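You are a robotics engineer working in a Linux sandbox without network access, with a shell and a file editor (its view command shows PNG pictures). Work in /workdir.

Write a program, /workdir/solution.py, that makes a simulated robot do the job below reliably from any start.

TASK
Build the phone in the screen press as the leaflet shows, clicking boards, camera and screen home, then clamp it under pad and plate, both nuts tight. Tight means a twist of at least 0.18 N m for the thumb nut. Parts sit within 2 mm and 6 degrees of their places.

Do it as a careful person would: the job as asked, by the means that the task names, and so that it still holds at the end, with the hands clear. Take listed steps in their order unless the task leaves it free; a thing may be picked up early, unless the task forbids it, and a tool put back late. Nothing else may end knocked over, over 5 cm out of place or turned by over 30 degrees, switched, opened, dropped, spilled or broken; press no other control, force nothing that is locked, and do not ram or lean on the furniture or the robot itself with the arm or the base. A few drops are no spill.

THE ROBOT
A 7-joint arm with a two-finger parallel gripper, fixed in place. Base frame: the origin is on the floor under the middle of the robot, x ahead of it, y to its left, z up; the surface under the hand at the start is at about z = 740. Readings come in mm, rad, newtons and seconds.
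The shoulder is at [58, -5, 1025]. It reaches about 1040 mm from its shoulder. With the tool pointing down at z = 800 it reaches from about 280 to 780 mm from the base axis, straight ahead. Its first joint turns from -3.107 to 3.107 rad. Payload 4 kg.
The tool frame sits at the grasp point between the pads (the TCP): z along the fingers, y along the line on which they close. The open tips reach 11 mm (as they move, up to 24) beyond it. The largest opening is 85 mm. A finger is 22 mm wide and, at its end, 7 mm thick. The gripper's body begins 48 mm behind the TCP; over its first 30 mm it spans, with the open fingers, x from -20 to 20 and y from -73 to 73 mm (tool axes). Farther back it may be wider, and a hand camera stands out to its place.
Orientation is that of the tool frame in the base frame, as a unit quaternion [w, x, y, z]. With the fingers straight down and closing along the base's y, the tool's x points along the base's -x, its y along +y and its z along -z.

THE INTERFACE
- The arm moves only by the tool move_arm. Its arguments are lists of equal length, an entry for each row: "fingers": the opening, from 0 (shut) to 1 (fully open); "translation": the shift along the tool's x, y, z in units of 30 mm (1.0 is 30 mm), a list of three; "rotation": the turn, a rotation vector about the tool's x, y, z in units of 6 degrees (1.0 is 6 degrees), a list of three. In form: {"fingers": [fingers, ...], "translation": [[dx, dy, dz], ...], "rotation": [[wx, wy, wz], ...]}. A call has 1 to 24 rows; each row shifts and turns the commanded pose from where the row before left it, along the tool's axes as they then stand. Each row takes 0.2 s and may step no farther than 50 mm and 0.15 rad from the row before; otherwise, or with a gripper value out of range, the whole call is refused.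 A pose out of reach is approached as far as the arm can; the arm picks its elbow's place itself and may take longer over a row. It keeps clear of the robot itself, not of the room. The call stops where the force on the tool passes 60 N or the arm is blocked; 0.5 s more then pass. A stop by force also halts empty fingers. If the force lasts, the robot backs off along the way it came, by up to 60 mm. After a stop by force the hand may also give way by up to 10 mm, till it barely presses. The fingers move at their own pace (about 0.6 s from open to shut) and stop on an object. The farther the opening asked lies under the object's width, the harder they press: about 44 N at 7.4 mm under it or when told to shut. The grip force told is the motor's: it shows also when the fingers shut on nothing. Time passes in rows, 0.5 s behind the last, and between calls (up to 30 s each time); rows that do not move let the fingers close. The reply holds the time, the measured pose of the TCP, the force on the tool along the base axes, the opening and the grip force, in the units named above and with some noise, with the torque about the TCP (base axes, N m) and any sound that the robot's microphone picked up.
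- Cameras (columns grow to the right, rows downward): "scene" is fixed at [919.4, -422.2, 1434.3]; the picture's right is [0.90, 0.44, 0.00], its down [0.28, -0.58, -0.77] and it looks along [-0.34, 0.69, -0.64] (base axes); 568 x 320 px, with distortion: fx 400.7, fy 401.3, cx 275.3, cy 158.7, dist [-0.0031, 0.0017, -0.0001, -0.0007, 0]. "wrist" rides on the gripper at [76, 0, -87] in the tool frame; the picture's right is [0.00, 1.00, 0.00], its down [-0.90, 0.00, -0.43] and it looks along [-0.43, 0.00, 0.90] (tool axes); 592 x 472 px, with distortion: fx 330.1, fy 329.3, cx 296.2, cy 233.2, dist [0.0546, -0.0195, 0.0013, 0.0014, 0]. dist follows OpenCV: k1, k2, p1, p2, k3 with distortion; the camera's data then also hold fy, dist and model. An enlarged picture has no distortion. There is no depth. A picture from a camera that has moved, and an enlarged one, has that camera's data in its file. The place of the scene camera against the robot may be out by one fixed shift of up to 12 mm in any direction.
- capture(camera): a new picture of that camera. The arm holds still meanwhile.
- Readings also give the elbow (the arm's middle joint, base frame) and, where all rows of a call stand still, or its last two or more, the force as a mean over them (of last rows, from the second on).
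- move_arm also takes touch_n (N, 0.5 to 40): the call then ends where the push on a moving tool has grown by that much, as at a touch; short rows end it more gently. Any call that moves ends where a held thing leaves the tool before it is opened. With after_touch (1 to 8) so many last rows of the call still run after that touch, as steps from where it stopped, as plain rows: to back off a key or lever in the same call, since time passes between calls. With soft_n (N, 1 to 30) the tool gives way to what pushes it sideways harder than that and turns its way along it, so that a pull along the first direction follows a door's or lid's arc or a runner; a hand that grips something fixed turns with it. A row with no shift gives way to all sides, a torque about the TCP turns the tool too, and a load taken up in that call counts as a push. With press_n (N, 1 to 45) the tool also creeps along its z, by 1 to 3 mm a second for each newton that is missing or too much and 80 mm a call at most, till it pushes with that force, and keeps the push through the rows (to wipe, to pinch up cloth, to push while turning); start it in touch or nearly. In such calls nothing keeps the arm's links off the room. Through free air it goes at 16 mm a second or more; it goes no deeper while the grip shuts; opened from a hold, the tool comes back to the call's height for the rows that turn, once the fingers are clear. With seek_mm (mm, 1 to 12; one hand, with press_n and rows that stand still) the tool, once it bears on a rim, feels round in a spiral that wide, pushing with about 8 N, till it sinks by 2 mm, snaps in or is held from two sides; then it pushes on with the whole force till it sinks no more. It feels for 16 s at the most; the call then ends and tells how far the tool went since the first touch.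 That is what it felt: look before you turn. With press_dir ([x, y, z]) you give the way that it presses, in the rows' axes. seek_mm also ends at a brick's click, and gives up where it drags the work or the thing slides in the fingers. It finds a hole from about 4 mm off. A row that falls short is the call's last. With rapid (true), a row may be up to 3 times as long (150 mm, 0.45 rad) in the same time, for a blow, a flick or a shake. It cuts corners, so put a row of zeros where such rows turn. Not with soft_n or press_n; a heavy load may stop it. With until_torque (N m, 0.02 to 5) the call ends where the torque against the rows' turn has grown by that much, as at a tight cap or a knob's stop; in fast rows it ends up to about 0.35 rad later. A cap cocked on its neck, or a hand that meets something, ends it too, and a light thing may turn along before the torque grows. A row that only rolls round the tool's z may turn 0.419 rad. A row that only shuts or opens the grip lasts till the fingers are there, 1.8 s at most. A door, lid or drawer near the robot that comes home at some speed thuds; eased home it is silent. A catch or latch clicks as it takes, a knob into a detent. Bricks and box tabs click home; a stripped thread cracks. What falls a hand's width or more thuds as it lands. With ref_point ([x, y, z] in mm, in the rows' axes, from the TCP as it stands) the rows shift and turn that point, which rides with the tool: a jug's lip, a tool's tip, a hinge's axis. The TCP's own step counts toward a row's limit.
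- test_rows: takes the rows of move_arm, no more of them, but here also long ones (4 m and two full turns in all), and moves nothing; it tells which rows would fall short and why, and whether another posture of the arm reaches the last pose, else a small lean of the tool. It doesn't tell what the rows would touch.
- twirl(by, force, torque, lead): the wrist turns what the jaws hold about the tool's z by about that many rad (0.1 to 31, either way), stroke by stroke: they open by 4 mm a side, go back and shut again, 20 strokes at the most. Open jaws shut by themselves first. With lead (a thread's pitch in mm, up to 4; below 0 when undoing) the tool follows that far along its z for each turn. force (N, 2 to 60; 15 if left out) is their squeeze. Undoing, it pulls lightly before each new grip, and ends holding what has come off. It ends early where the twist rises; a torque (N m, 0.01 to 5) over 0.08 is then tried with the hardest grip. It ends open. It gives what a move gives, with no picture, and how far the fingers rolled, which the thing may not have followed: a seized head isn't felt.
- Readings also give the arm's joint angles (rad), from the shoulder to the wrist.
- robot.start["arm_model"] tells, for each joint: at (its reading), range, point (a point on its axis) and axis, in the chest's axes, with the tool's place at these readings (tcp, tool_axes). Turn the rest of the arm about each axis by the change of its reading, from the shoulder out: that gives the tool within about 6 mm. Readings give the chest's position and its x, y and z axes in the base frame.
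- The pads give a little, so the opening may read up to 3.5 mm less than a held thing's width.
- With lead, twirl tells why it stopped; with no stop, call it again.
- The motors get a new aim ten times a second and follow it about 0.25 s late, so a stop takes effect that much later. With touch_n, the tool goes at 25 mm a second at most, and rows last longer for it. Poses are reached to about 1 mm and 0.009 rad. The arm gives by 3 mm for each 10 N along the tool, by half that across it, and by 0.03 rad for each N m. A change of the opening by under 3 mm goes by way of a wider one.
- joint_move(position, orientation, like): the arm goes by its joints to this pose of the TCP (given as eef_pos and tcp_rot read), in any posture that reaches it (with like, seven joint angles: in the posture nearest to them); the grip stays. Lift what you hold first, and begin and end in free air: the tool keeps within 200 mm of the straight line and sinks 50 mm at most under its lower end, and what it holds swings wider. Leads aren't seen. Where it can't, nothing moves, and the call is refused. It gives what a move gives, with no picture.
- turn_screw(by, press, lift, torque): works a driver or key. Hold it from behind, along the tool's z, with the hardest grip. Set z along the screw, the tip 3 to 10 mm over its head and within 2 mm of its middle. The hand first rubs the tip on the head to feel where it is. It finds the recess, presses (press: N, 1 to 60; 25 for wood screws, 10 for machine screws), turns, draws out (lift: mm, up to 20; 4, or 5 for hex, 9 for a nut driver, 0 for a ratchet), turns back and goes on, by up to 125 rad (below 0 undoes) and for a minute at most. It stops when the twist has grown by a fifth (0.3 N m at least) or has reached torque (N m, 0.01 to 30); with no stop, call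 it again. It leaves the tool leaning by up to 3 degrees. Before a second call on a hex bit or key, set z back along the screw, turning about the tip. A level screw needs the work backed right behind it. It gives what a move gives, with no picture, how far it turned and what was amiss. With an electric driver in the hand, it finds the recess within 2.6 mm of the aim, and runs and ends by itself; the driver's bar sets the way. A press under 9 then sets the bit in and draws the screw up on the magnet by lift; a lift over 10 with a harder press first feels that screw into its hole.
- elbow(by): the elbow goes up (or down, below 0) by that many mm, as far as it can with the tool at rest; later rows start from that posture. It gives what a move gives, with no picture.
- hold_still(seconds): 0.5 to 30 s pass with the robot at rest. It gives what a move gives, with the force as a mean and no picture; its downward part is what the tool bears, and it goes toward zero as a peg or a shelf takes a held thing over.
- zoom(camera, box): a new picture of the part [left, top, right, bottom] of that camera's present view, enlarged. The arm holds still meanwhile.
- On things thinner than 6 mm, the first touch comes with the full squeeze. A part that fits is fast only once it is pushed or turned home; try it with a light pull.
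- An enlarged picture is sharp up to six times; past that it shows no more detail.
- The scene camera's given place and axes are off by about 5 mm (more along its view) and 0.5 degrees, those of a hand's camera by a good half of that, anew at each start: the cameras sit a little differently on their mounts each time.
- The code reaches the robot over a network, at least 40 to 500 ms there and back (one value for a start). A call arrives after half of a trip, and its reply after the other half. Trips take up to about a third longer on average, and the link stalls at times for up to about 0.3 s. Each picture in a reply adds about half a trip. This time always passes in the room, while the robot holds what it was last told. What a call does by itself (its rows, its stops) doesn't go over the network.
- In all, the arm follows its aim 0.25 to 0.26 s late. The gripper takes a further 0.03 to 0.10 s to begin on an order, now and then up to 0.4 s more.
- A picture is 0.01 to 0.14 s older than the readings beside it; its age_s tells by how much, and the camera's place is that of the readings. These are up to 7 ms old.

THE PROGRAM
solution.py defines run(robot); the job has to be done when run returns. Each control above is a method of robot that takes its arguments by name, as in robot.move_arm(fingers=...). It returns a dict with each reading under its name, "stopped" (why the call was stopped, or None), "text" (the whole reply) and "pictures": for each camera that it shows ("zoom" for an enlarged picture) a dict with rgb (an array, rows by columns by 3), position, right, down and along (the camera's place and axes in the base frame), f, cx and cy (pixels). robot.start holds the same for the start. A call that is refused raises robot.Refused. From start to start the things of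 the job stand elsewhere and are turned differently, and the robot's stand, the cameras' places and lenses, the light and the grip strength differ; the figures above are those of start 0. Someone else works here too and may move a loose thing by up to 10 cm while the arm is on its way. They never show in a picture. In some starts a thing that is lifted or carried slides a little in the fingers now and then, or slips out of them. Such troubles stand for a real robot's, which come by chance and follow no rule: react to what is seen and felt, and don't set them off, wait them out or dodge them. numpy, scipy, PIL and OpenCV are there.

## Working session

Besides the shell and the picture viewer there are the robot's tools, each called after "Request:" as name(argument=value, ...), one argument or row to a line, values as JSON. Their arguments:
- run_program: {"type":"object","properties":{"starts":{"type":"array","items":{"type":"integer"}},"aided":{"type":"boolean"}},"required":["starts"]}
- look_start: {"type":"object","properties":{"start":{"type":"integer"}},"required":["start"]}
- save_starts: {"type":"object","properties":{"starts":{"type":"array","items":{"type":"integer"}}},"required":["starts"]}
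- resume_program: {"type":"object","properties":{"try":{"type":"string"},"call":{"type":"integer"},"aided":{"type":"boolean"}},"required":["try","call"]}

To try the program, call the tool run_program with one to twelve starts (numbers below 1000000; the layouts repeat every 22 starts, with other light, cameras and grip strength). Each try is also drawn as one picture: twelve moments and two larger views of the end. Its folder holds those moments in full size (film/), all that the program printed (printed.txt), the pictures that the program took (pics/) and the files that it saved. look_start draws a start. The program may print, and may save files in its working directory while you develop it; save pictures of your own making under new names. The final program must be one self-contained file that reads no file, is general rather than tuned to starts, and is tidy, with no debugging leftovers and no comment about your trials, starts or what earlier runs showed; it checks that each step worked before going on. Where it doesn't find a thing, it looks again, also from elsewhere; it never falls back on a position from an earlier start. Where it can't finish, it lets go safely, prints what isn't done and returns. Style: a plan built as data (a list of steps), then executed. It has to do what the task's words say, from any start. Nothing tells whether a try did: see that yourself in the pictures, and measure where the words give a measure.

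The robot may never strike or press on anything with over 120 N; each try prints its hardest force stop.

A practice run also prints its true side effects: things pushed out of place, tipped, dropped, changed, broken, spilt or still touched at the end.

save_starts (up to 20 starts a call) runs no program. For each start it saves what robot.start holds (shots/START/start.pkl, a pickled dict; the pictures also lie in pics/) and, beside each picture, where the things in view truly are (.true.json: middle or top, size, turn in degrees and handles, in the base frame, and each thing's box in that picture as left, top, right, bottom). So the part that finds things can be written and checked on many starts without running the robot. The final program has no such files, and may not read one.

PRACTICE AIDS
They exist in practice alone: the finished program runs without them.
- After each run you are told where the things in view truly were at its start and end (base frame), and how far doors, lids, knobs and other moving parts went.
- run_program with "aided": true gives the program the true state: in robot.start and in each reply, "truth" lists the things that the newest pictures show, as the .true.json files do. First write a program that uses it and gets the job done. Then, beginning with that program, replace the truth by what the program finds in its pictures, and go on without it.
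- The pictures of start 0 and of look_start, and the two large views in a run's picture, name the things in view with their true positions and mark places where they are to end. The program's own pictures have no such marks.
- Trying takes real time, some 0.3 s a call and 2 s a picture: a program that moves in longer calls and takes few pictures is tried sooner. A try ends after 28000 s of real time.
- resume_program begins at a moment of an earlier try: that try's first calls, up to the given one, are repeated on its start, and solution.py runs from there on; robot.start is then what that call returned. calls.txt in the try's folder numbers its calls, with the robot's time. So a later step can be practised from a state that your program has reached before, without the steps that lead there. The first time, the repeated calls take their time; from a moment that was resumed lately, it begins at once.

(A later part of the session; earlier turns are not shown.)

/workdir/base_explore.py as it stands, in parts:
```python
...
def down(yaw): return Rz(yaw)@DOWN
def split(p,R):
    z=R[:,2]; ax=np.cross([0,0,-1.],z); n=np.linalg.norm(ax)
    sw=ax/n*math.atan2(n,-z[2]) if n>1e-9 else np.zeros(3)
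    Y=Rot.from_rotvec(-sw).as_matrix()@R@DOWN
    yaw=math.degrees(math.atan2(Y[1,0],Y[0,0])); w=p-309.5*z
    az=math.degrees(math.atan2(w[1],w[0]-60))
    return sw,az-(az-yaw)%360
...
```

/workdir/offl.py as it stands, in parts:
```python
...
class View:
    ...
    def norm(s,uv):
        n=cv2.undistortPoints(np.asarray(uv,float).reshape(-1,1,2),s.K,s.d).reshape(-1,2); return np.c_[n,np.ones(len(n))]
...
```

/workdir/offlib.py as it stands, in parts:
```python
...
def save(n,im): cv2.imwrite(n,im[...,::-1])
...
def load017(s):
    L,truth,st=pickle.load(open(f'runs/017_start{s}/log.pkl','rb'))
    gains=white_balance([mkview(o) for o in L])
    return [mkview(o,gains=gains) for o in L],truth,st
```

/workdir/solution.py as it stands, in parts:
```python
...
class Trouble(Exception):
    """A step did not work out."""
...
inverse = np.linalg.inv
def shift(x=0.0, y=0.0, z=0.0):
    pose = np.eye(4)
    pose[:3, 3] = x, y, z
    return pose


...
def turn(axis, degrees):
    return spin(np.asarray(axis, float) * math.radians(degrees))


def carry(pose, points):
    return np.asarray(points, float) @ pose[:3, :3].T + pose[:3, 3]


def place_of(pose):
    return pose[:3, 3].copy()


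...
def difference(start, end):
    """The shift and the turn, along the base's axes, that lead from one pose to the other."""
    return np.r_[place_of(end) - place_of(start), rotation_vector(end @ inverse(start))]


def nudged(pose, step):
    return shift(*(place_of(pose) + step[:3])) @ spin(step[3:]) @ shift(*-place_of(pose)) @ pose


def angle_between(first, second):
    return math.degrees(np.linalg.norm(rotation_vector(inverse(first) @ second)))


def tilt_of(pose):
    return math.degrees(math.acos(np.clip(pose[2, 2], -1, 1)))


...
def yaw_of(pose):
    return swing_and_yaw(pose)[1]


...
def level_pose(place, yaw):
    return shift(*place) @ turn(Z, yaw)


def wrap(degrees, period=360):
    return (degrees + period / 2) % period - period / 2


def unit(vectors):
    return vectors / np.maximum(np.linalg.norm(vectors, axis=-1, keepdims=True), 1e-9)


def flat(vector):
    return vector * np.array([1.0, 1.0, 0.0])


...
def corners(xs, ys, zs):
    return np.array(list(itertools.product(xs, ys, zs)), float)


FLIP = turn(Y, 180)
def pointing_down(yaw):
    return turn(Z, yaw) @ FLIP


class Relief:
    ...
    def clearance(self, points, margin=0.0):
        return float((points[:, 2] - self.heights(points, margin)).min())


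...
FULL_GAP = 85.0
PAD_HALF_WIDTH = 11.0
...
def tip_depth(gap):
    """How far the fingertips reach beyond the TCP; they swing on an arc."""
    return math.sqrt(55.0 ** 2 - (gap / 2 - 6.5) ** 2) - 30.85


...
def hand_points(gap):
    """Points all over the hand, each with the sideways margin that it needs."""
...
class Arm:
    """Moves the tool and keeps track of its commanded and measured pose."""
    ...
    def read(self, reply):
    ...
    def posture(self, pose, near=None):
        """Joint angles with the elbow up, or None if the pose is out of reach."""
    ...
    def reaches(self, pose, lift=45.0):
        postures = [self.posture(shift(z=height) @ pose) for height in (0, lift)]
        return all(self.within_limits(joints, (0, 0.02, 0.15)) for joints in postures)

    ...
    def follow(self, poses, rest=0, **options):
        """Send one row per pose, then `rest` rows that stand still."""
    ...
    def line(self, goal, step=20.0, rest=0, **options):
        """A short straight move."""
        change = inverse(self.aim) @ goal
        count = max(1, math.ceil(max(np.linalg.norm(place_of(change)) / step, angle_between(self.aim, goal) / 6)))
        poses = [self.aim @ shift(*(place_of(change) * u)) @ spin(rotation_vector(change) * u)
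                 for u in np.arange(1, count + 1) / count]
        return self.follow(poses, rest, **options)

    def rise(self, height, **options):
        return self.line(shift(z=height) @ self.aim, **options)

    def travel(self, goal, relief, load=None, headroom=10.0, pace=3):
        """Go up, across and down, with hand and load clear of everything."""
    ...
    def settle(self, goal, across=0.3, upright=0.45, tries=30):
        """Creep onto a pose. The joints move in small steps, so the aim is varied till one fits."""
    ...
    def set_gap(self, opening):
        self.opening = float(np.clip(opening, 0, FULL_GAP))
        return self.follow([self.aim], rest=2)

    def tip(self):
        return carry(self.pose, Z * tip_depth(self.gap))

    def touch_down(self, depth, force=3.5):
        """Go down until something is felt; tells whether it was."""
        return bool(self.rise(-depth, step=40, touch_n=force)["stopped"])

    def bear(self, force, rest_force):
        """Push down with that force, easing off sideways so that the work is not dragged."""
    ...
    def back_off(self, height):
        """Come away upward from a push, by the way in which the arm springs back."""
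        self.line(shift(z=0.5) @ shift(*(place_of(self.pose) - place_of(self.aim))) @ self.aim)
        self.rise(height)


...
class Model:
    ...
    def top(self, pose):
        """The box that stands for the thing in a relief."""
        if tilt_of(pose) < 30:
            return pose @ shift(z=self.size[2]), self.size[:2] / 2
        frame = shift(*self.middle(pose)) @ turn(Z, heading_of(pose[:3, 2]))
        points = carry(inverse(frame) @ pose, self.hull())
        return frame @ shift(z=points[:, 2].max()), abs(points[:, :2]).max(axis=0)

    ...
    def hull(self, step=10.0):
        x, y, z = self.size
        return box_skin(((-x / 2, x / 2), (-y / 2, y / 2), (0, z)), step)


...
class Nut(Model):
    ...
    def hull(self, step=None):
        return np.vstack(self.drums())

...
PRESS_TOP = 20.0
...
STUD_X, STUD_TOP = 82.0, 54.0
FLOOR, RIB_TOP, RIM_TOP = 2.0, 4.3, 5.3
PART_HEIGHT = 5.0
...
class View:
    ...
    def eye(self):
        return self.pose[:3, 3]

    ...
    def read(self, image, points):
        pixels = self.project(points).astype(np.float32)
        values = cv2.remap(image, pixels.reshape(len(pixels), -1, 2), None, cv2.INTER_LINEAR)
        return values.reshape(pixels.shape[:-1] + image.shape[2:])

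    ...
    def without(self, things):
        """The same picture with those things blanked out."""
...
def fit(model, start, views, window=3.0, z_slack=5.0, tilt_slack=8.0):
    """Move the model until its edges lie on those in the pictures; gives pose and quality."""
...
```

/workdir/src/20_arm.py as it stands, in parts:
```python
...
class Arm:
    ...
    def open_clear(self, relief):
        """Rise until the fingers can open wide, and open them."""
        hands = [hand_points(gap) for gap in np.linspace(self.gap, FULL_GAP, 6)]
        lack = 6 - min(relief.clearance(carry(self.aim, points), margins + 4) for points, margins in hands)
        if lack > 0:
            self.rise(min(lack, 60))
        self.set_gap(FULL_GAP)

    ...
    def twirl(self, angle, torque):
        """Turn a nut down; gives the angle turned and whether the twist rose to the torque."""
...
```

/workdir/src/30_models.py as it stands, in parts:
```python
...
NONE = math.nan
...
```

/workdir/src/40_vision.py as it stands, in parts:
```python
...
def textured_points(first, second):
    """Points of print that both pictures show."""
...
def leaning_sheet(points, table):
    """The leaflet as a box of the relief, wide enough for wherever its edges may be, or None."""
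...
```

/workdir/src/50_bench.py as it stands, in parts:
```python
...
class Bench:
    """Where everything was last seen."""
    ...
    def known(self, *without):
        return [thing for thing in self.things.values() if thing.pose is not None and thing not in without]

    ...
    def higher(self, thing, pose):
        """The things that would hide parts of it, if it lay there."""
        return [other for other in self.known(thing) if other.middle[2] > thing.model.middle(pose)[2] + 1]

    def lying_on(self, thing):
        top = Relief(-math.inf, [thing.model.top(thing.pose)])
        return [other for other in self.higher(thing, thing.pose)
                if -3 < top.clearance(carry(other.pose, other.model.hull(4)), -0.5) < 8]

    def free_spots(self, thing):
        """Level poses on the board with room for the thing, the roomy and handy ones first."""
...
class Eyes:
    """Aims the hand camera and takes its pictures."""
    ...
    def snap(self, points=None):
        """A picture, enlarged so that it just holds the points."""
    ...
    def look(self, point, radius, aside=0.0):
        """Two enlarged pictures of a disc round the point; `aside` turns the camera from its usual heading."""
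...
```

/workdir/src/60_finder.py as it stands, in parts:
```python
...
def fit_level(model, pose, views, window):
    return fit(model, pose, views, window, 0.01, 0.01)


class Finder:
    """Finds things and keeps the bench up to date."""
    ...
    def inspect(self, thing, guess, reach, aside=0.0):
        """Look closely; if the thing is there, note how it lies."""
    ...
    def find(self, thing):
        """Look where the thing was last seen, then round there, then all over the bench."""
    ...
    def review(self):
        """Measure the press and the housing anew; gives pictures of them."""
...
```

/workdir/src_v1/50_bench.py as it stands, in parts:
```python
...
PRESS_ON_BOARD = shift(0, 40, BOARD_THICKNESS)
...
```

```bash
cd /workdir; python - <<'E'
def sub(f,a,b,n=1):
    s=open(f).read(); assert a in s,(f,a); open(f,'w').write(s.replace(a,b,n))
sub('src/50_bench.py','''        return [other for other in self.higher(thing, thing.pose)
                if -3 < top.clearance(carry(other.pose, other.model.hull(4)), -0.5) < 8]''','''        return [other for other in self.known(thing)
                if -4.5 < top.clearance(carry(other.pose, other.model.hull(4)), -0.5) < 8]''')
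E
cat > src/70_hands.py <<'E'
# --------------------------------------------------------------------- hands

SQUEEZE = 5.5
SPREAD = 8.0
NUT_WAIST = 11.0


@dataclass
class Grip:
    """A way to hold a thing: its pose in the tool frame and its width between the pads.

    `skew` is the angle by which the closing fingers swing it round first, and
    `rest` the way up in which it is set down when it is only being moved.
    """
    hold: np.ndarray
    width: float
    cost: float = 0.0
    skew: float = 0.0
    rest: np.ndarray = None

    def tool(self, pose):
        return pose @ inverse(self.hold)

    def swung(self, pose):
        pivot = carry(self.tool(pose), Z * tip_depth(self.width))
        return shift(*pivot) @ turn(Z, self.skew) @ shift(*-pivot) @ pose

    @property
    def opening(self):
        angle = math.radians(abs(self.skew))
        return min(self.width / math.cos(angle) + 2 * PAD_HALF_WIDTH * math.tan(angle) + SPREAD, FULL_GAP)


def flat_grips(model, depths, leans=(0,)):
    """Grips across a flat thing, with the fingertips that far down its sides, the best first."""
    grips = []
    for quarter, lean, (rank, depth) in itertools.product(range(4), leans, enumerate(depths)):
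        length, width = model.size[quarter % 2], model.size[(quarter + 1) % 2]
        angle = math.radians(lean)
        low_corner = PAD_HALF_WIDTH * math.cos(angle) * np.clip(lean / 25, -0.8, 0.8)
        height = model.size[2] - depth + PAD_HALF_WIDTH * abs(math.sin(angle))
        shifts = (0, 4.3, -4.3) if length < 30 else length * np.array([0, 0.15, -0.15, 0.3, -0.3])
        for along in shifts if width + SPREAD < FULL_GAP else ():
            tool = (shift(z=height) @ pointing_down(90 * quarter) @ shift(x=along + low_corner) @ turn(Y, lean)
                    @ shift(z=-tip_depth(width)))
            grips.append(Grip(inverse(tool), width, rank + abs(lean) / 10 + 6 * abs(along) / length, rest=np.eye(4)))
    return sorted(grips, key=lambda grip: grip.cost)


def nut_grip(nut, spin_angle, lean, past=3.5):
    """A grip across the nut's head, with the fingertips `past` its middle."""
    width = nut.size[0]
    tool = shift(z=NUT_WAIST) @ pointing_down(spin_angle) @ turn(Y, lean) @ shift(z=past - tip_depth(width))
    return Grip(inverse(tool), width)


def righting_grips(nut, pose):
    """Grips of a nut that lies that way, those first that set it down most nearly upright."""
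    grips = []
    for spin_angle, lean in itertools.product(range(0, 360, 12), range(-180, 180, 8)):
        grip = nut_grip(nut, spin_angle, lean, 4.5)
        tool = grip.tool(pose)
        slant, sideways = tilt_of(tool @ FLIP), abs(math.degrees(math.asin(tool[2, 1])))
        if slant > 52 or sideways > 26:
            continue
        for last in {float(np.clip(lean, -most + 8, most)) for most in (54, 46, 38)}:
            rest = pointing_down(0) @ turn(Y, last) @ grip.hold
            rest = shift(*-flat(nut.middle(rest))) @ shift(z=-carry(rest, nut.hull())[:, 2].min()) @ rest
            cost = max(abs(lean - last) - 10, 0) / 6 + (slant + abs(last)) / 30 + sideways / 6
            grips.append(Grip(grip.hold, grip.width, cost, rest=rest))
    return sorted(grips, key=lambda grip: grip.cost)


def outline_of(model, pose, border=6.0):
    half = model.size[:2] / 2 + border
    return carry(pose, corners((-half[0], half[0]), (-half[1], half[1]), (0, model.size[2])))


class Hands:
    """Picks things up and puts them down."""

    def __init__(self, arm, bench, eyes):
        self.arm, self.bench, self.eyes = arm, bench, eyes
        self.held = self.grip = None

    def room(self, grip, pose, relief, opening):
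        """How far the hand stays above everything while it shuts on or lets go of a thing there."""
        tool = grip.tool(pose)
        if not self.arm.reaches(tool):
            return -math.inf
        hands = [hand_points(gap) for gap in (grip.width, opening)]
        return min(relief.clearance(carry(tool, points), margins + 1.2) for points, margins in hands)

    def can_pick(self, thing, grip, relief):
        return self.room(grip, grip.swung(thing.pose), relief, grip.opening) > 0.3

    def pick(self, thing, grip):
        arm = self.arm
        tool = grip.tool(grip.swung(thing.pose))
        upward = unit(Z - tool[:3, 1] * tool[2, 1])
        arm.set_gap(grip.opening)
        arm.travel(shift(*(12 * upward)) @ tool, self.bench.relief(), headroom=4)
        view = self.eyes.snap(outline_of(thing.model, thing.pose))
        pose, quality = fit_level(thing.model, thing.pose, [view], 2.0)
        note('  pick', thing.name, 'q', quality, 'moved', difference(thing.pose, pose)[:3], 'skew', grip.skew, 'slant', tilt_of(tool @ FLIP), 'cost', grip.cost)
        if quality > 0.2:
            thing.pose, thing.doubted = pose, False
        elif not thing.doubted:
            thing.doubted = True
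            raise Trouble(f"the {thing.name} is no longer where it was seen")
        tool = grip.tool(grip.swung(thing.pose))
        if arm.line(shift(*(0.8 * upward)) @ tool, touch_n=4)["stopped"]:
            raise Trouble(f"the fingers met something beside the {thing.name}")
        arm.settle(tool, across=0.9, upright=0.3)
        arm.set_gap(grip.width - SQUEEZE)
        change = difference(grip.hold, inverse(arm.pose) @ grip.swung(thing.pose)) * (1, 0, 1, 0, 1, 0)
        self.held, thing.fitted, thing.grounded = thing, False, False
        self.grip = Grip(nudged(grip.hold, change), max(arm.gap, grip.width) if grip.skew else grip.width, rest=grip.rest)
        note('   closed', arm.gap, arm.grip, change[:3], arm.force)
        self.check_grip()
        arm.rise(8)
        self.check_grip()

    def holds(self):
        return self.held is not None and abs(self.arm.gap - self.grip.width) < 2.5 and self.arm.grip > 5

    def check_grip(self):
        if not self.holds():
            raise Trouble(f"the {self.held.name} is not in the fingers")
        self.held.pose = self.lie()

    def lie(self):
        """The present pose of the held thing."""
        return self.arm.pose @ self.grip.hold

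    def bring(self, target, height):
        """Carry the held thing to a point above the target."""
        thing = self.held
        try:
            self.arm.travel(shift(z=height) @ self.grip.tool(target), self.bench.relief(thing),
                            carry(self.grip.hold, thing.model.hull()), headroom=4)
        finally:
            thing.pose = self.lie()
        self.check_grip()

    def gauge(self):
        """See how the held thing really sits in the fingers."""
        thing = self.held
        view = self.eyes.snap(outline_of(thing.model, thing.pose, 9))
        slides = [shift(*(self.arm.pose[:3, 0] * along)) @ thing.pose for along in (0, 3, -3, 6, -6)]
        results = [fit(thing.model, start, [view], 2.0, 0.2, 2.0) for start in slides]
        pose, quality = max(results, key=lambda result: result[1] - 0.1 * (result is not results[0]))
        note('   gauge q', quality, difference(self.grip.hold, inverse(self.arm.pose) @ pose) * (1, 1, 1, 57, 57, 57), against_truth(thing, pose))
        if quality > 0.2:
            thing.pose, self.grip.hold = pose, inverse(self.arm.pose) @ pose

    def let_go(self):
        self.held.pose = self.lie()
        self.arm.set_gap(self.grip.width + 5)
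        self.held = self.grip = None
        self.arm.back_off(12)

    def resting_place(self, thing, grip, spots, relief):
        """A pose on one of the spots in which a thing held that way can be let go, or None."""
        round_thing = isinstance(thing.model, Nut)
        for spot in spots:
            rests = [spot @ turn(Z, angle) @ grip.rest for angle in range(0, 360, 30 if round_thing else 180)]
            for rest in sorted(rests, key=lambda pose: angle_between(pose, thing.pose)):
                if self.room(grip, rest, relief, grip.width + 5) > (-1.5 if round_thing else -0.5):
                    return rest
        return None

    def set_down(self, rest):
        self.bring(rest, 9)
        self.arm.touch_down(16)
        self.let_go()

    def move_aside(self, thing):
        """Put a thing in a free place, level and easy to reach; a nut is turned toward upright."""
        model, relief, spots = thing.model, self.bench.relief(thing), self.bench.free_spots(thing)
        if isinstance(model, Nut):
            grips = righting_grips(model, thing.pose)
        else:
            grips = flat_grips(model, (model.size[2] - 1.3, 3.0, 2.5), (0, 15, -15, 25, -25, 35, 45))
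        for skew, grip in itertools.product((0, 12, -12, 22, -22, 32, -32), grips):
            grip.skew = skew
            if self.can_pick(thing, grip, relief) and (rest := self.resting_place(thing, grip, spots, relief)) is not None:
                note('  aside', thing.name, 'to', desc(inverse(self.bench.board) @ rest))
                self.pick(thing, grip)
                self.set_down(rest)
                thing.pose = level_pose(flat(thing.middle) + Z * spots[0][2, 3], yaw_of(rest))
                return True
        return False

    def lower(self, target, start, slack):
        """Lower the held thing onto the target, feeling round for its seat; tells whether it got there."""
        arm = self.arm
        tool = self.grip.tool(target)
        arm.settle(shift(z=start) @ tool, across=0.25, upright=0.8)
        self.check_grip()
        arm.touch_down(start + 3)
        note('   down', carry(inverse(target), place_of(self.lie())), 'slack', slack, arm.force)
        for radius in (1.1, 1.8):
            if self.lie()[2, 3] - target[2, 3] < slack:
                break
            middle = shift(z=arm.pose[2, 3] - 2 - tool[2, 3]) @ tool
            ring = [shift(*carry(turn(Z, angle), radius * X)) @ middle for angle in range(0, 420, 30)]
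            arm.follow([middle, *ring, middle])
            note('   ring', carry(inverse(target), place_of(self.lie())), arm.force)
        return self.lie()[2, 3] - target[2, 3] < slack

    def push(self, spot, force):
        """Push on a spot with shut fingers, rubbing if it stands proud; gives how far above it they came to rest."""
        arm = self.arm
        arm.set_gap(0)
        tools = [shift(*(place_of(spot) + Z * tip_depth(0))) @ pointing_down(yaw_of(spot) + 90 * k) for k in range(4)]
        tool = min(filter(arm.reaches, tools), key=lambda pose: angle_between(pose, arm.aim))
        arm.travel(shift(z=7) @ tool, self.bench.relief(), headroom=3)
        rest_force = arm.rest_force()
        if not arm.touch_down(10):
            arm.rise(10)
            return -math.inf
        arm.bear(3, rest_force)
        note('   touch', arm.tip() - place_of(spot), arm.force, arm.snaps)
        if arm.tip()[2] - spot[2, 3] > 0.9:
            middle = arm.aim
            for way in (X, Y):
                arm.follow([shift(*(spot[:3, :3] @ way * reach)) @ middle for reach in (1, 2, 3, 1, -1, -3, -1, 0)])
                note('   rub', arm.tip() - place_of(spot), arm.force, arm.snaps)
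        arm.bear(force, rest_force)
        height = arm.tip()[2] - spot[2, 3]
        note('   push', arm.tip() - place_of(spot), arm.force, arm.snaps)
        arm.back_off(8)
        return height


E
cat > src/80_job.py <<'E'
# ------------------------------------------------------------------ the plan

@dataclass(frozen=True)
class Step:
    """One step of the leaflet.

    `place` is where the thing belongs on the thing named by `on`, `depths` how
    far down its sides it may be gripped, `start` the height from which it is
    lowered by feel, and `pushes` the spots on it that are then pushed.
    """
    action: str
    thing: str = None
    on: str = "housing"
    place: tuple = None
    depths: tuple = (2.95,)
    start: float = 4.5
    slack: float = 0.6
    pushes: tuple = ((0, 0, PART_HEIGHT),)
    clicks: bool = False

    def __str__(self):
        return self.action.replace("_", " ") + (f" ({self.thing})" if self.thing else "")


SCREEN_TOP = PRESS_TOP + 10.1
PLATE_TOP = SCREEN_TOP + 16
NUT_ON_STUD = STUD_TOP - 1.6
TORQUE = 0.25

PLAN = [
    Step("get_bearings"),
    Step("seat", "housing", "press", (0, 0, PRESS_TOP), depths=(3.6,), start=6, slack=1.0, pushes=((-8, 0, FLOOR),)),
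    Step("seat", "main board", place=(41.85, -8.15, FLOOR), clicks=True),
    Step("seat", "card reader", place=(32.65, 20.4, FLOOR)),
    Step("seat", "camera", place=(51.4, 20.4, FLOOR), clicks=True),
    Step("seat", "charging board", place=(-49.75, 1.85, FLOOR), clicks=True),
    Step("seat", "motor", place=(-49.75, 21.1, FLOOR)),
    Step("seat", "speaker", place=(-49.75, -19.45, FLOOR)),
    Step("seat", "battery", place=(-8.05, 0, FLOOR)),
    Step("seat", "screen", place=(0, 0, RIM_TOP), depths=(3.4,), slack=1.5, pushes=((-40, 0, 4.8), (40, 0, 4.8)),
         clicks=True),
    Step("seat", "pad", "press", (0, 0, SCREEN_TOP), depths=(5.5, 4.5), slack=1.5, pushes=()),
    Step("seat", "plate", "press", (0, 0, SCREEN_TOP + 8), depths=(6,), start=18, slack=1.5, pushes=()),
    Step("run_down", "nut 1", "press", (-STUD_X, 0, NUT_ON_STUD), start=4, slack=0.8),
    Step("run_down", "nut 2", "press", (STUD_X, 0, NUT_ON_STUD), start=4, slack=0.8),
    Step("tighten"),
]

# The order of the first looks: what may lie on top of other things comes before them.
THINGS = ["battery", "main board", "housing", "screen", "plate", "charging board", "camera", "card reader",
          "motor", "speaker", "pad", "nut 1", "nut 2"]
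TRIES = 6


class Job:
    """Carries out the steps, and raises Trouble for one that did not work."""

    def __init__(self, robot):
        self.arm, self.bench = Arm(robot), Bench(THINGS)
        self.eyes = Eyes(robot, self.arm, self.bench)
        self.finder = Finder(robot, self.arm, self.bench, self.eyes)
        self.hands = Hands(self.arm, self.bench, self.eyes)
        self.things = self.bench.things
        self.done = set()
        self.clicked = set()

    def get_bearings(self, step):
        self.finder.get_bearings()

    def places(self, step):
        """The poses in which the thing is in its place."""
        model = self.things[step.thing].model
        period = 30 if isinstance(model, Nut) else 180 if model.symmetric else 360
        return [self.things[step.on].pose @ shift(*step.place) @ turn(Z, angle) for angle in range(0, 360, period)]

    def nearest_place(self, step, pose):
        return min(self.places(step), key=lambda place: angle_between(place, pose))

    def near_place(self, step, pose, across, upright):
        miss = difference(self.nearest_place(step, pose), pose)
        return np.linalg.norm(miss[:2]) < across and abs(miss[2]) < upright and abs(math.degrees(miss[5])) < 3 * across

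    def direct_way(self, step):
        """The best grip that both picks the thing up and puts it in place: grip, pose and lack of finger room."""
        thing, hands = self.things[step.thing], self.hands
        if isinstance(thing.model, Nut):
            grips = [nut_grip(thing.model, angle, 0) for angle in range(0, 360, 30)] if thing.grounded else []
        elif step.on == "press":
            grips = flat_grips(thing.model, step.depths, (0, 15, -15)) if tilt_of(thing.pose) < 12 else []
        else:
            grips = flat_grips(thing.model, step.depths) if thing.grounded else []
        relief, ways = self.bench.relief(thing), []
        for grip in [grip for grip in grips if hands.can_pick(thing, grip, relief)][:12]:
            for place in self.places(step):
                lack = max(-hands.room(grip, place, relief, grip.width + 5), 0)
                if lack < 3:
                    wrist = abs(self.arm.posture(grip.tool(place))[6])
                    ways.append((grip.cost + 3 * lack + angle_between(thing.pose, place) / 200 + wrist / 4,
                                 grip, place, lack))
        return min(ways, key=lambda way: way[0])[1:] if ways else None

    def clear_away(self, thing, depth=0):
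        """Take a thing out of the way or out of an awkward place, and before it whatever hinders that."""
        for other in self.bench.lying_on(thing):
            if not other.fitted and depth < 3:
                self.finder.find(other)
                self.clear_away(other, depth + 1)
        if not self.hands.move_aside(thing):
            neighbours = [other for other in self.bench.known(thing) if not other.fitted
                          and np.linalg.norm(other.middle - thing.middle) < thing.model.radius + other.model.radius + 25]
            if depth > 1 or not neighbours:
                raise Trouble(f"there is no way to grip the {thing.name}")
            other = min(neighbours, key=lambda other: np.linalg.norm(other.middle - thing.middle) + other.model.radius)
            self.finder.find(other)
            self.clear_away(other, depth + 1)
        self.finder.find(thing)

    def fetch(self, step):
        """Pick the thing up and hold it over its place; gives that place and the lack of finger room there."""
        thing = self.things[step.thing]
        for _ in range(6):
            if on_top := [other for other in self.bench.lying_on(thing) if not other.fitted]:
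                self.finder.find(on_top[0])
                if on_top[0] in self.bench.lying_on(thing):
                    self.clear_away(on_top[0], 1)
                self.finder.find(thing)
            elif way := self.direct_way(step):
                break
            else:
                self.clear_away(thing)
        else:
            raise Trouble(f"the {thing.name} does not come to lie in a way that suits")
        grip, place, lack = way
        self.hands.pick(thing, grip)
        self.hands.bring(place, step.start + 4.5)
        self.hands.gauge()
        base = self.things[step.on]
        view = self.eyes.snap(outline_of(base.model, base.pose))
        view = view.without([thing] + [other for other in self.bench.higher(base, base.pose) if other.fitted])
        pose, quality = fit_level(base.model, base.pose, [view], 2.5)
        note('   base', base.name, 'q', quality, difference(base.pose, pose)[[0, 1, 5]] * (1, 1, 57), 'lack', lack)
        if quality > 0.4 and base is not self.bench.press:
            place, base.pose = pose @ inverse(base.pose) @ place, pose
        return place, lack

    def seat(self, step):
        thing, arm = self.things[step.thing], self.arm
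        self.finder.find(thing)
        snaps = arm.snaps
        try:
            if not self.near_place(step, thing.pose, 1.3, 1.0):
                self.clicked.discard(thing)
                place, lack = self.fetch(step)
                self.hands.lower(place, step.start, step.slack + lack)
                self.hands.let_go()
            place = self.nearest_place(step, thing.pose)
            for force in (8, 18, 30):
                heights = [self.hands.push(place @ shift(*spot), force) for spot in step.pushes]
                if any(abs(height) > 2.0 for height in heights):
                    raise Trouble(f"the {thing.name} does not lie flat in its place")
                silent = step.clicks and arm.snaps == snaps and thing not in self.clicked
                if not silent and all(height < 0.9 for height in heights):
                    break
            else:
                raise Trouble(f"the {thing.name} does not go home")
        finally:
            if arm.snaps > snaps:
                self.clicked.add(thing)
        thing.pose, thing.fitted = place, True
        self.check_assembly(step)

    def check_assembly(self, latest):
        """Look at all that shows in the press; a step whose thing is out of place has to be done again."""
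        views = self.finder.review()
        steps = [step for step in PLAN if step.action == "seat" and (step in self.done or step is latest)]
        for step in steps:
            thing = self.things[step.thing]
            on_top = [other for other in self.bench.lying_on(thing) if other.fitted]
            if any(other.model.radius > 0.8 * thing.model.radius for other in on_top):
                continue
            pose, quality = fit_level(thing.model, thing.pose, [view.without(on_top) for view in views], 2.5)
            note('   check', thing.name, 'q', quality, difference(self.nearest_place(step, pose), pose)[[0, 1, 5]] * (1, 1, 57)) if step is latest or quality < 0.3 or thing.name == 'housing' else None
            if quality > 0.22 and self.near_place(step, pose, 1.5, 1.0):
                thing.pose = pose
            elif not on_top and not (self.finder.inspect(thing, thing.pose, 5)
                                     and self.near_place(step, thing.pose, 1.7, 1.5)):
                thing.fitted = False
                self.done.discard(step)
        if not self.things[latest.thing].fitted:
            raise Trouble(f"the {latest.thing} is not in its place")

    def height_on_stud(self, step):
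        """How high the nut's underside is on the press, or None if it is not seen on its stud."""
        nut, press = self.things[step.thing], self.bench.press
        views = self.eyes.look(nut.middle, 24)
        starts = [press.pose @ shift(step.place[0], 0, z) for z in np.arange(PLATE_TOP, STUD_TOP + 1, 2)]
        pose, quality = max((fit(nut.model, start, views, 1.5, 5, 3) for start in starts), key=lambda result: result[1])
        x, y, z = carry(inverse(press.pose), place_of(pose))
        note('   nut on stud q', quality, np.array([x, y, z - PLATE_TOP]), tilt_of(pose), against_truth(nut, pose))
        if quality < SURE or math.hypot(x - step.place[0], y) > 3 or tilt_of(pose) > 8:
            return None
        nut.pose = level_pose(place_of(pose), yaw_of(press.pose))
        return z

    def turn_nut(self, nut, angle, torque):
        """Grip the nut on its stud and turn it; gives the angle turned and whether the torque was reached."""
        arm, grip = self.arm, nut_grip(nut.model, 0, 0)
        tool = grip.tool(level_pose(place_of(nut.pose), yaw_of(arm.aim @ FLIP)))
        if not self.hands.held:
            if np.linalg.norm(place_of(tool) - place_of(arm.aim)) > 6:
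                tool = grip.tool(nut.pose @ turn(Z, -90))
                arm.set_gap(grip.opening + 2)
                arm.travel(shift(z=14) @ tool, self.bench.relief(), headroom=4)
                if arm.line(tool, touch_n=5)["stopped"]:
                    raise Trouble(f"the fingers met something beside the {nut.name}")
            arm.settle(tool, across=0.3)
        self.hands.held = self.hands.grip = None
        turned, reached = arm.twirl(angle, torque)
        nut.pose = shift(z=-turned / (2 * math.pi) * THREAD_PITCH) @ nut.pose
        return turned, reached

    def run_down(self, step):
        """Start the nut on its stud and turn it down to just above the plate."""
        nut, press = self.things[step.thing], self.bench.press
        self.finder.find(nut)
        if np.linalg.norm(flat(place_of(nut.pose) - carry(press.pose, step.place))) > 4:
            place, _ = self.fetch(step)
            if not self.hands.lower(place, step.start, step.slack):
                raise Trouble(f"the {nut.name} does not settle on its stud")
            nut.pose = level_pose(place_of(self.hands.lie()), yaw_of(press.pose))
            self.turn_nut(nut, 4 * math.pi, 0.08)
            self.arm.rise(20)
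        for _ in range(4):
            height = self.height_on_stud(step)
            if height is None:
                raise Trouble(f"the {nut.name} is not on its stud")
            if height < PLATE_TOP + 1.3:
                nut.fitted = True
                return
            left = (height - PLATE_TOP - 0.6) / THREAD_PITCH * 2 * math.pi
            while left > 1:
                turned, reached = self.turn_nut(nut, min(left, 31), 0.08)
                left = 0 if reached or turned < 0.5 else left - turned
            self.arm.rise(20)
        raise Trouble(f"the {nut.name} does not go down its stud")

    def tighten(self, step):
        """Tighten the nuts by turns, until neither gives any more."""
        steps = [step for step in PLAN if step.action == "run_down"]
        for torque in (0.08, 0.16) + (TORQUE,) * 4:
            results = []
            for step in steps:
                results.append(self.turn_nut(self.things[step.thing], 12, torque))
                self.arm.rise(20)
            if torque == TORQUE and all(reached and turned < 0.6 for turned, reached in results):
                break
        else:
            raise Trouble("the nuts do not come tight")
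        self.finder.review()
        for step in steps:
            height = self.height_on_stud(step)
            if height is None or height > PLATE_TOP + 1.0:
                self.done.discard(step)
                raise Trouble(f"the {step.thing} is not down on the plate")

    def free_hand(self):
        """Put down what is still held, and rise clear."""
        arm, hands = self.arm, self.hands
        thing = hands.held
        arm.aim = arm.pose
        if hands.holds():
            arm.rise(6)
            rest = None
            if hands.grip.rest is not None:
                rest = hands.resting_place(thing, hands.grip, self.bench.free_spots(thing), self.bench.relief(thing))
            if rest is None:
                arm.touch_down(80)
                hands.let_go()
            else:
                hands.set_down(rest)
        elif thing is not None:
            ground = self.bench.relief(thing).heights(thing.middle[None])[0]
            thing.pose = level_pose((*thing.middle[:2], ground), yaw_of(thing.pose))
            hands.held = hands.grip = None
        arm.rise(15)

    def attempt(self, action, *arguments):
        """Tells whether the action went through."""
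        try:
            action(*arguments)
        except Exception as error:
            print(f"{arguments[0] if arguments else 'letting go'}: {error}")
            note(traceback.format_exc()) if not isinstance(error, Trouble) else None
            return False
        return True

    def withdraw(self):
        self.attempt(self.free_hand)
        if self.bench.leaflet is not None:
            self.arm.open_clear(self.bench.relief())
            self.arm.travel(self.bench.board @ shift(0, -90, 230) @ pointing_down(-90), self.bench.relief())


def run(robot):
    job = Job(robot)
    tries = dict.fromkeys(PLAN, TRIES)
    while (step := next((step for step in PLAN if step not in job.done), None)) and tries[step]:
        tries[step] -= 1
        note('==', step, clock())
        if job.attempt(getattr(job, step.action), step):
            job.done.add(step)
        else:
            any(job.attempt(job.free_hand) for _ in range(3))
    job.attempt(job.withdraw)
    left = [str(step) for step in PLAN if step not in job.done]
    print("Not done: " + ", ".join(left) if left else "The phone is built and clamped.")
E
cat > dev_tail.py <<'E'


# ---- dev
import traceback
NAMES={'phone housing':'housing','card reader':'card reader','loudspeaker':'speaker','vibration motor':'motor','phone battery':'battery','foam pad':'pad','pressure plate':'plate','main board':'main board','charging board':'charging board','selfie camera':'camera','new screen':'screen','thumb nut':'nut','screen press':'press','blue job board':'board'}
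np.set_printoptions(precision=2,suppress=True,linewidth=170)
DEV=dict(truth=[],time=0,calls=0,pics=0)
def note(*a): print(*[round(float(x),2) if isinstance(x,(float,np.floating)) else x for x in a])
def desc(pose): return f"{place_of(pose)} yaw {yaw_of(pose):.1f} tilt {tilt_of(pose):.1f}"
def brief(r):
    keys=('time','eef_pos','tcp_rot','contact_force','wrist_torque','finger_gap','finger_force','joint angles','elbow','chest','mean force','truth','joints allow')
    return ' | '.join(l for l in r['text'].split('\n') if l and not l.startswith(keys))[:300]
def clock(): return f"t={DEV['time']:.0f} calls={DEV['calls']} pics={DEV['pics']}"
def against_truth(thing,pose):
    T=[t for t in DEV['truth'] if NAMES.get(t['name'])==thing.name.rstrip(' 12')]
    if not T: return f'at {thing.model.middle(pose).round(1)} tilt {tilt_of(pose):.0f}'
    m=thing.model.middle(pose); t=min(T,key=lambda t:np.linalg.norm(m-t['centre']))
    return f"err {(m-t['centre']).round(1)} yaw {0 if 'nut' in thing.name else wrap(yaw_of(pose)-t['yaw'],180 if thing.model.symmetric else 360):.0f} tilt {tilt_of(pose):.0f}/{t['tilt']}"
class Spy:
    def __init__(s,r): s.r=r; s.start=r.start; s.Refused=r.Refused
    def __getattr__(s,n):
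        def call(**k):
            o=getattr(s.r,n)(**k); DEV['calls']+=1; DEV['time']=o.get('time',DEV['time'])
            if n in('zoom','capture'): DEV['truth']=o.get('truth',[]); DEV['pics']+=1
            b=brief(o)
            if n=='move_arm' and ('heard' in b or o['stopped'] and 'touch_n' not in k or 'left' in b or 'reach' in b): print('    !',DEV['calls'],b)
            return o
        return call
_run=run
def run(robot):
    _run(Spy(robot)); print(clock())
E
cat > build.sh <<'E'
#!/bin/bash
# dev: with notes; final: notes stripped
cd /workdir
if [ "$1" = final ]; then cat src/*.py | grep -v -E '^\s*note\(' > solution.py; else cat src/*.py dev_tail.py $1 > solution.py; fi
python -c "import solution" && wc -l solution.py
E
chmod +x build.sh; ./build.sh; python -m pyflakes solution.py 2>&1 | head
```

```text
1973 solution.py
python3.13: No module named pyflakes
```

```bash
cd /workdir; cat > t14.py <<'E'
from offlib import *
import time,types,sys
def note(*a): pass
def desc(p): return ''
def mkjob(s):
    vs,truth,st=load017(s)
    job=Job(types.SimpleNamespace(start=st)); b=job.bench
    pr=[t for t in truth if t['name']=='screen press'][0]; b.press.pose=shift(*pr['centre'][:2],746)@turn(Z,-45); b.board=b.press.pose@inverse(PRESS_ON_BOARD)
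    p=textured_points(*vs[-2:]); p=p[(p[:,2]>770)&(np.linalg.norm(p-place_of(b.press.pose),axis=1)<600)]; b.leaflet=leaning_sheet(p,740)
    k=0
    for t in truth:
        n=NAMES.get(t['name'])
        if n=='nut': k+=1; n=f'nut {k}'
        if n in THINGS:
            th=b.things[n]; th.pose=shift(*t['centre'])@turn(Z,t['yaw'])@shift(z=-th.model.size[2]/2); th.grounded=t['tilt']==0; th.truth=t
            if th.grounded:
                g=b.relief(*b.known()).heights(place_of(th.pose)[None])[0]
                if abs(g-th.pose[2,3])<1.1: th.pose[2,3]=g
    return job
def plan_aside(job,th):
    out=[]; h=job.hands; old=th.pose
    h.pick=lambda t,g: out.append(g); h.set_down=lambda r: out.append(r)
    t0=time.time(); ok=h.move_aside(th); th.pose=old
    if not ok: return f'NONE({time.time()-t0:.0f}s)'
    g,r=out; return f"sl{tilt_of(g.tool(old)@FLIP):.0f} sk{g.skew} res{tilt_of(r):.0f} to{carry(inverse(job.bench.board),place_of(r))[:2].round()}({time.time()-t0:.0f}s)"
if __name__=='__main__':
  for s in range(10):
    job=mkjob(s); T=job.things; o=f'{s} '
    for n in ('housing','main board','battery','pad','nut 1','nut 2'):
        th=T[n]; step=[x for x in PLAN if x.thing==n][0]
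        o+=f"\n   {n} r{np.linalg.norm(th.middle[:2]):.0f} t{th.truth['tilt']} under {[x.name for x in job.bench.lying_on(th)]} "
        if 'nut' in n and th.truth['tilt']:
            mid=th.middle; tl=th.truth['tilt']
            for hd in (0,45,90,135,180,270):
                p=turn(Z,hd)@turn(Y,tl); th.pose=shift(*(mid-th.model.middle(p)))@p; o+=f'\n      h{hd} '+plan_aside(job,th)
        else:
            if step.on=='press': w=job.direct_way(step); o+='direct ' if w else 'indirect '
            if step.on!='press' and not th.grounded or step.on=='press' and not w or n=='main board' and th in job.bench.lying_on(T['housing']): o+=plan_aside(job,th)
            elif not job.bench.lying_on(th): o=o[:o.rindex('\n')]
    print(o)
E
python t14.py
```

```text
Traceback (most recent call last):
  File "/workdir/t14.py", line 38, in <module>
    if step.on!='press' and not th.grounded or step.on=='press' and not w or n=='main board' and th in job.bench.lying_on(T['housing']): o+=plan_aside(job,th)
                                                                                                                                            ~~~~~~~~~~^^^^^^^^
  File "/workdir/t14.py", line 23, in plan_aside
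    t0=time.time(); ok=h.move_aside(th); th.pose=old
                       ~~~~~~~~~~~~^^^^
  File "src", line 1578, in move_aside
TypeError: desc() missing 1 required positional argument: 'pose'
```

```bash
cd /workdir; sed -i 's/^def desc(p): return .*//; s/^def note(\*a): pass/import offlib; offlib.note=offlib.desc=lambda *a: None/' t14.py; python t14.py
```

```text
0 
   pad r920 t4 under [] indirect sl25 sk0 res0 to[214.  20.](0s)
   nut 1 r695 t90 under [] 
      h0 sl6 sk0 res30 to[ 279. -114.](0s)
      h45 sl22 sk0 res14 to[ 282. -114.](0s)
      h90 sl6 sk0 res30 to[ 284. -115.](0s)
      h135 sl6 sk0 res30 to[ 284. -115.](0s)
      h180 sl38 sk0 res6 to[ 282. -113.](0s)
      h270 sl38 sk0 res6 to[ 282. -113.](0s)
1 
   main board r624 t12 under [] sl0 sk0 res0 to[-270.   80.](0s)
   pad r845 t5 under [] indirect sl35 sk12 res0 to[210.  20.](0s)
2 
   housing r651 t0 under ['battery'] direct 
   battery r610 t11 under [] sl0 sk0 res0 to[154.  48.](0s)
   nut 2 r750 t50 under [] 
      h0 sl2 sk0 res6 to[139.  68.](0s)
      h45 sl2 sk0 res6 to[138.  67.](0s)
      h90 sl6 sk0 res6 to[138.  67.](0s)
      h135 sl6 sk0 res6 to[139.  68.](0s)
      h180 sl6 sk0 res6 to[139.  68.](0s)
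      h270 sl6 sk0 res6 to[138.  67.](0s)
3 
   housing r651 t0 under ['battery'] direct 
   main board r410 t10 under [] sl0 sk0 res0 to[142.  16.](0s)
4 
   battery r481 t12 under [] sl0 sk0 res0 to[218.  24.](0s)
   pad r873 t0 under [] indirect sl25 sk0 res0 to[238.  12.](0s)
   nut 2 r833 t48 under [] 
      h0 sl12 sk0 res6 to[203.   8.](0s)
      h45 sl12 sk0 res6 to[203.   8.](0s)
      h90 sl12 sk-32 res6 to[203.   8.](3s)
      h135 sl21 sk22 res0 to[202.   8.](2s)
      h180 sl12 sk0 res6 to[203.   8.](0s)
      h270 sl12 sk-32 res6 to[201.   8.](3s)
5 
   housing r618 t6 under [] indirect sl15 sk-32 res0 to[-194.  100.](3s)
   nut 1 r920 t0 under [] indirect sl28 sk0 res0 to[266. -48.](0s)
   nut 2 r796 t0 under [] indirect sl4 sk0 res0 to[266. -48.](0s)
6 
   housing r751 t0 under ['main board'] direct 
   main board r784 t0 under [] sl15 sk0 res0 to[146.  12.](0s)
   battery r499 t6 under [] sl0 sk0 res0 to[154.  24.](0s)
   pad r892 t0 under [] indirect sl25 sk0 res0 to[186.  20.](0s)
   nut 1 r709 t90 under [] 
      h0 sl6 sk0 res30 to[ 279. -114.](0s)
      h45 sl6 sk0 res30 to[ 282. -116.](0s)
      h90 sl38 sk0 res6 to[ 282. -113.](0s)
      h135 sl38 sk0 res6 to[ 283. -112.](0s)
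      h180 sl6 sk0 res38 to[ 286. -114.](0s)
      h270 sl38 sk0 res6 to[ 281. -112.](0s)
   nut 2 r812 t0 under [] indirect sl12 sk0 res0 to[138.   8.](0s)
7 
   housing r714 t0 under ['main board'] direct 
   main board r732 t0 under [] sl0 sk0 res0 to[142.  76.](0s)
   battery r457 t7 under [] sl0 sk0 res0 to[154.  24.](0s)
8 
   housing r445 t0 under [] indirect sl35 sk22 res0 to[-202.   88.](3s)
   main board r556 t10 under [] sl0 sk0 res0 to[-154.   76.](0s)
   nut 1 r870 t0 under [] indirect sl20 sk0 res0 to[262.   0.](0s)
9 
   housing r653 t0 under ['main board'] direct 
   main board r626 t8 under [] sl0 sk0 res0 to[146.  24.](0s)
   battery r520 t0 under ['screen'] 
   nut 1 r872 t51 under [] 
      h0 sl20 sk0 res14 to[154.  22.](0s)
      h45 sl27 sk-22 res22 to[154.  21.](2s)
      h90 NONE(2s)
      h135 sl24 sk32 res0 to[174.   8.](1s)
      h180 sl17 sk0 res6 to[175.   8.](0s)
      h270 NONE(2s)
   nut 2 r824 t0 under [] indirect sl12 sk0 res0 to[174.   8.](0s)
```

```bash
cd /workdir; cat > t15.py <<'E'
from t14 import *
job=mkjob(8); th=job.things['housing']; B=inverse(job.bench.board)
out=[]; h=job.hands; old=th.pose
h.pick=lambda t,g: out.append(g); h.set_down=lambda r: out.append(r); h.move_aside(th); th.pose=old; g=out[0]
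print(carry(B,place_of(old)),g.opening,g.skew)
tool=g.tool(g.swung(old))
for gap in (g.width,g.opening):
    p,m=hand_points(gap); q=carry(B@tool,p); print(gap,q[np.argsort(q[:,2])[:4]])
ims=[]
for s in (8,7):
    vs,truth,st=load017(s); job=mkjob(s); B=job.bench.board
    xs,ys=np.meshgrid(np.arange(-480,480,1.0),np.arange(100,-280,-1.0)); gr=carry(B,np.dstack([xs,ys,0*xs]))
    im=np.where((xs<-60)[...,None],vs[0].read(vs[0].rgb,gr),vs[4].read(vs[4].rgb,gr)); im[300,::4]=(1,0,0); ims.append(im)
save('v/a.png',(np.clip(np.vstack(ims),0,1)*255).astype(np.uint8))
E
python t15.py
```

```text
[-201.53 -172.84    0.  ] 81.60066152902846 22
60.0 [[-210.09 -204.18    2.3 ]
 [-208.72 -207.41    2.3 ]
 [-207.35 -210.63    2.3 ]
 [-236.27 -142.51    2.3 ]]
81.60066152902846 [[-209.42 -215.63    7.82]
 [-208.05 -218.86    7.82]
 [-206.69 -222.08    7.82]
 [-206.69 -222.08    7.82]]
```

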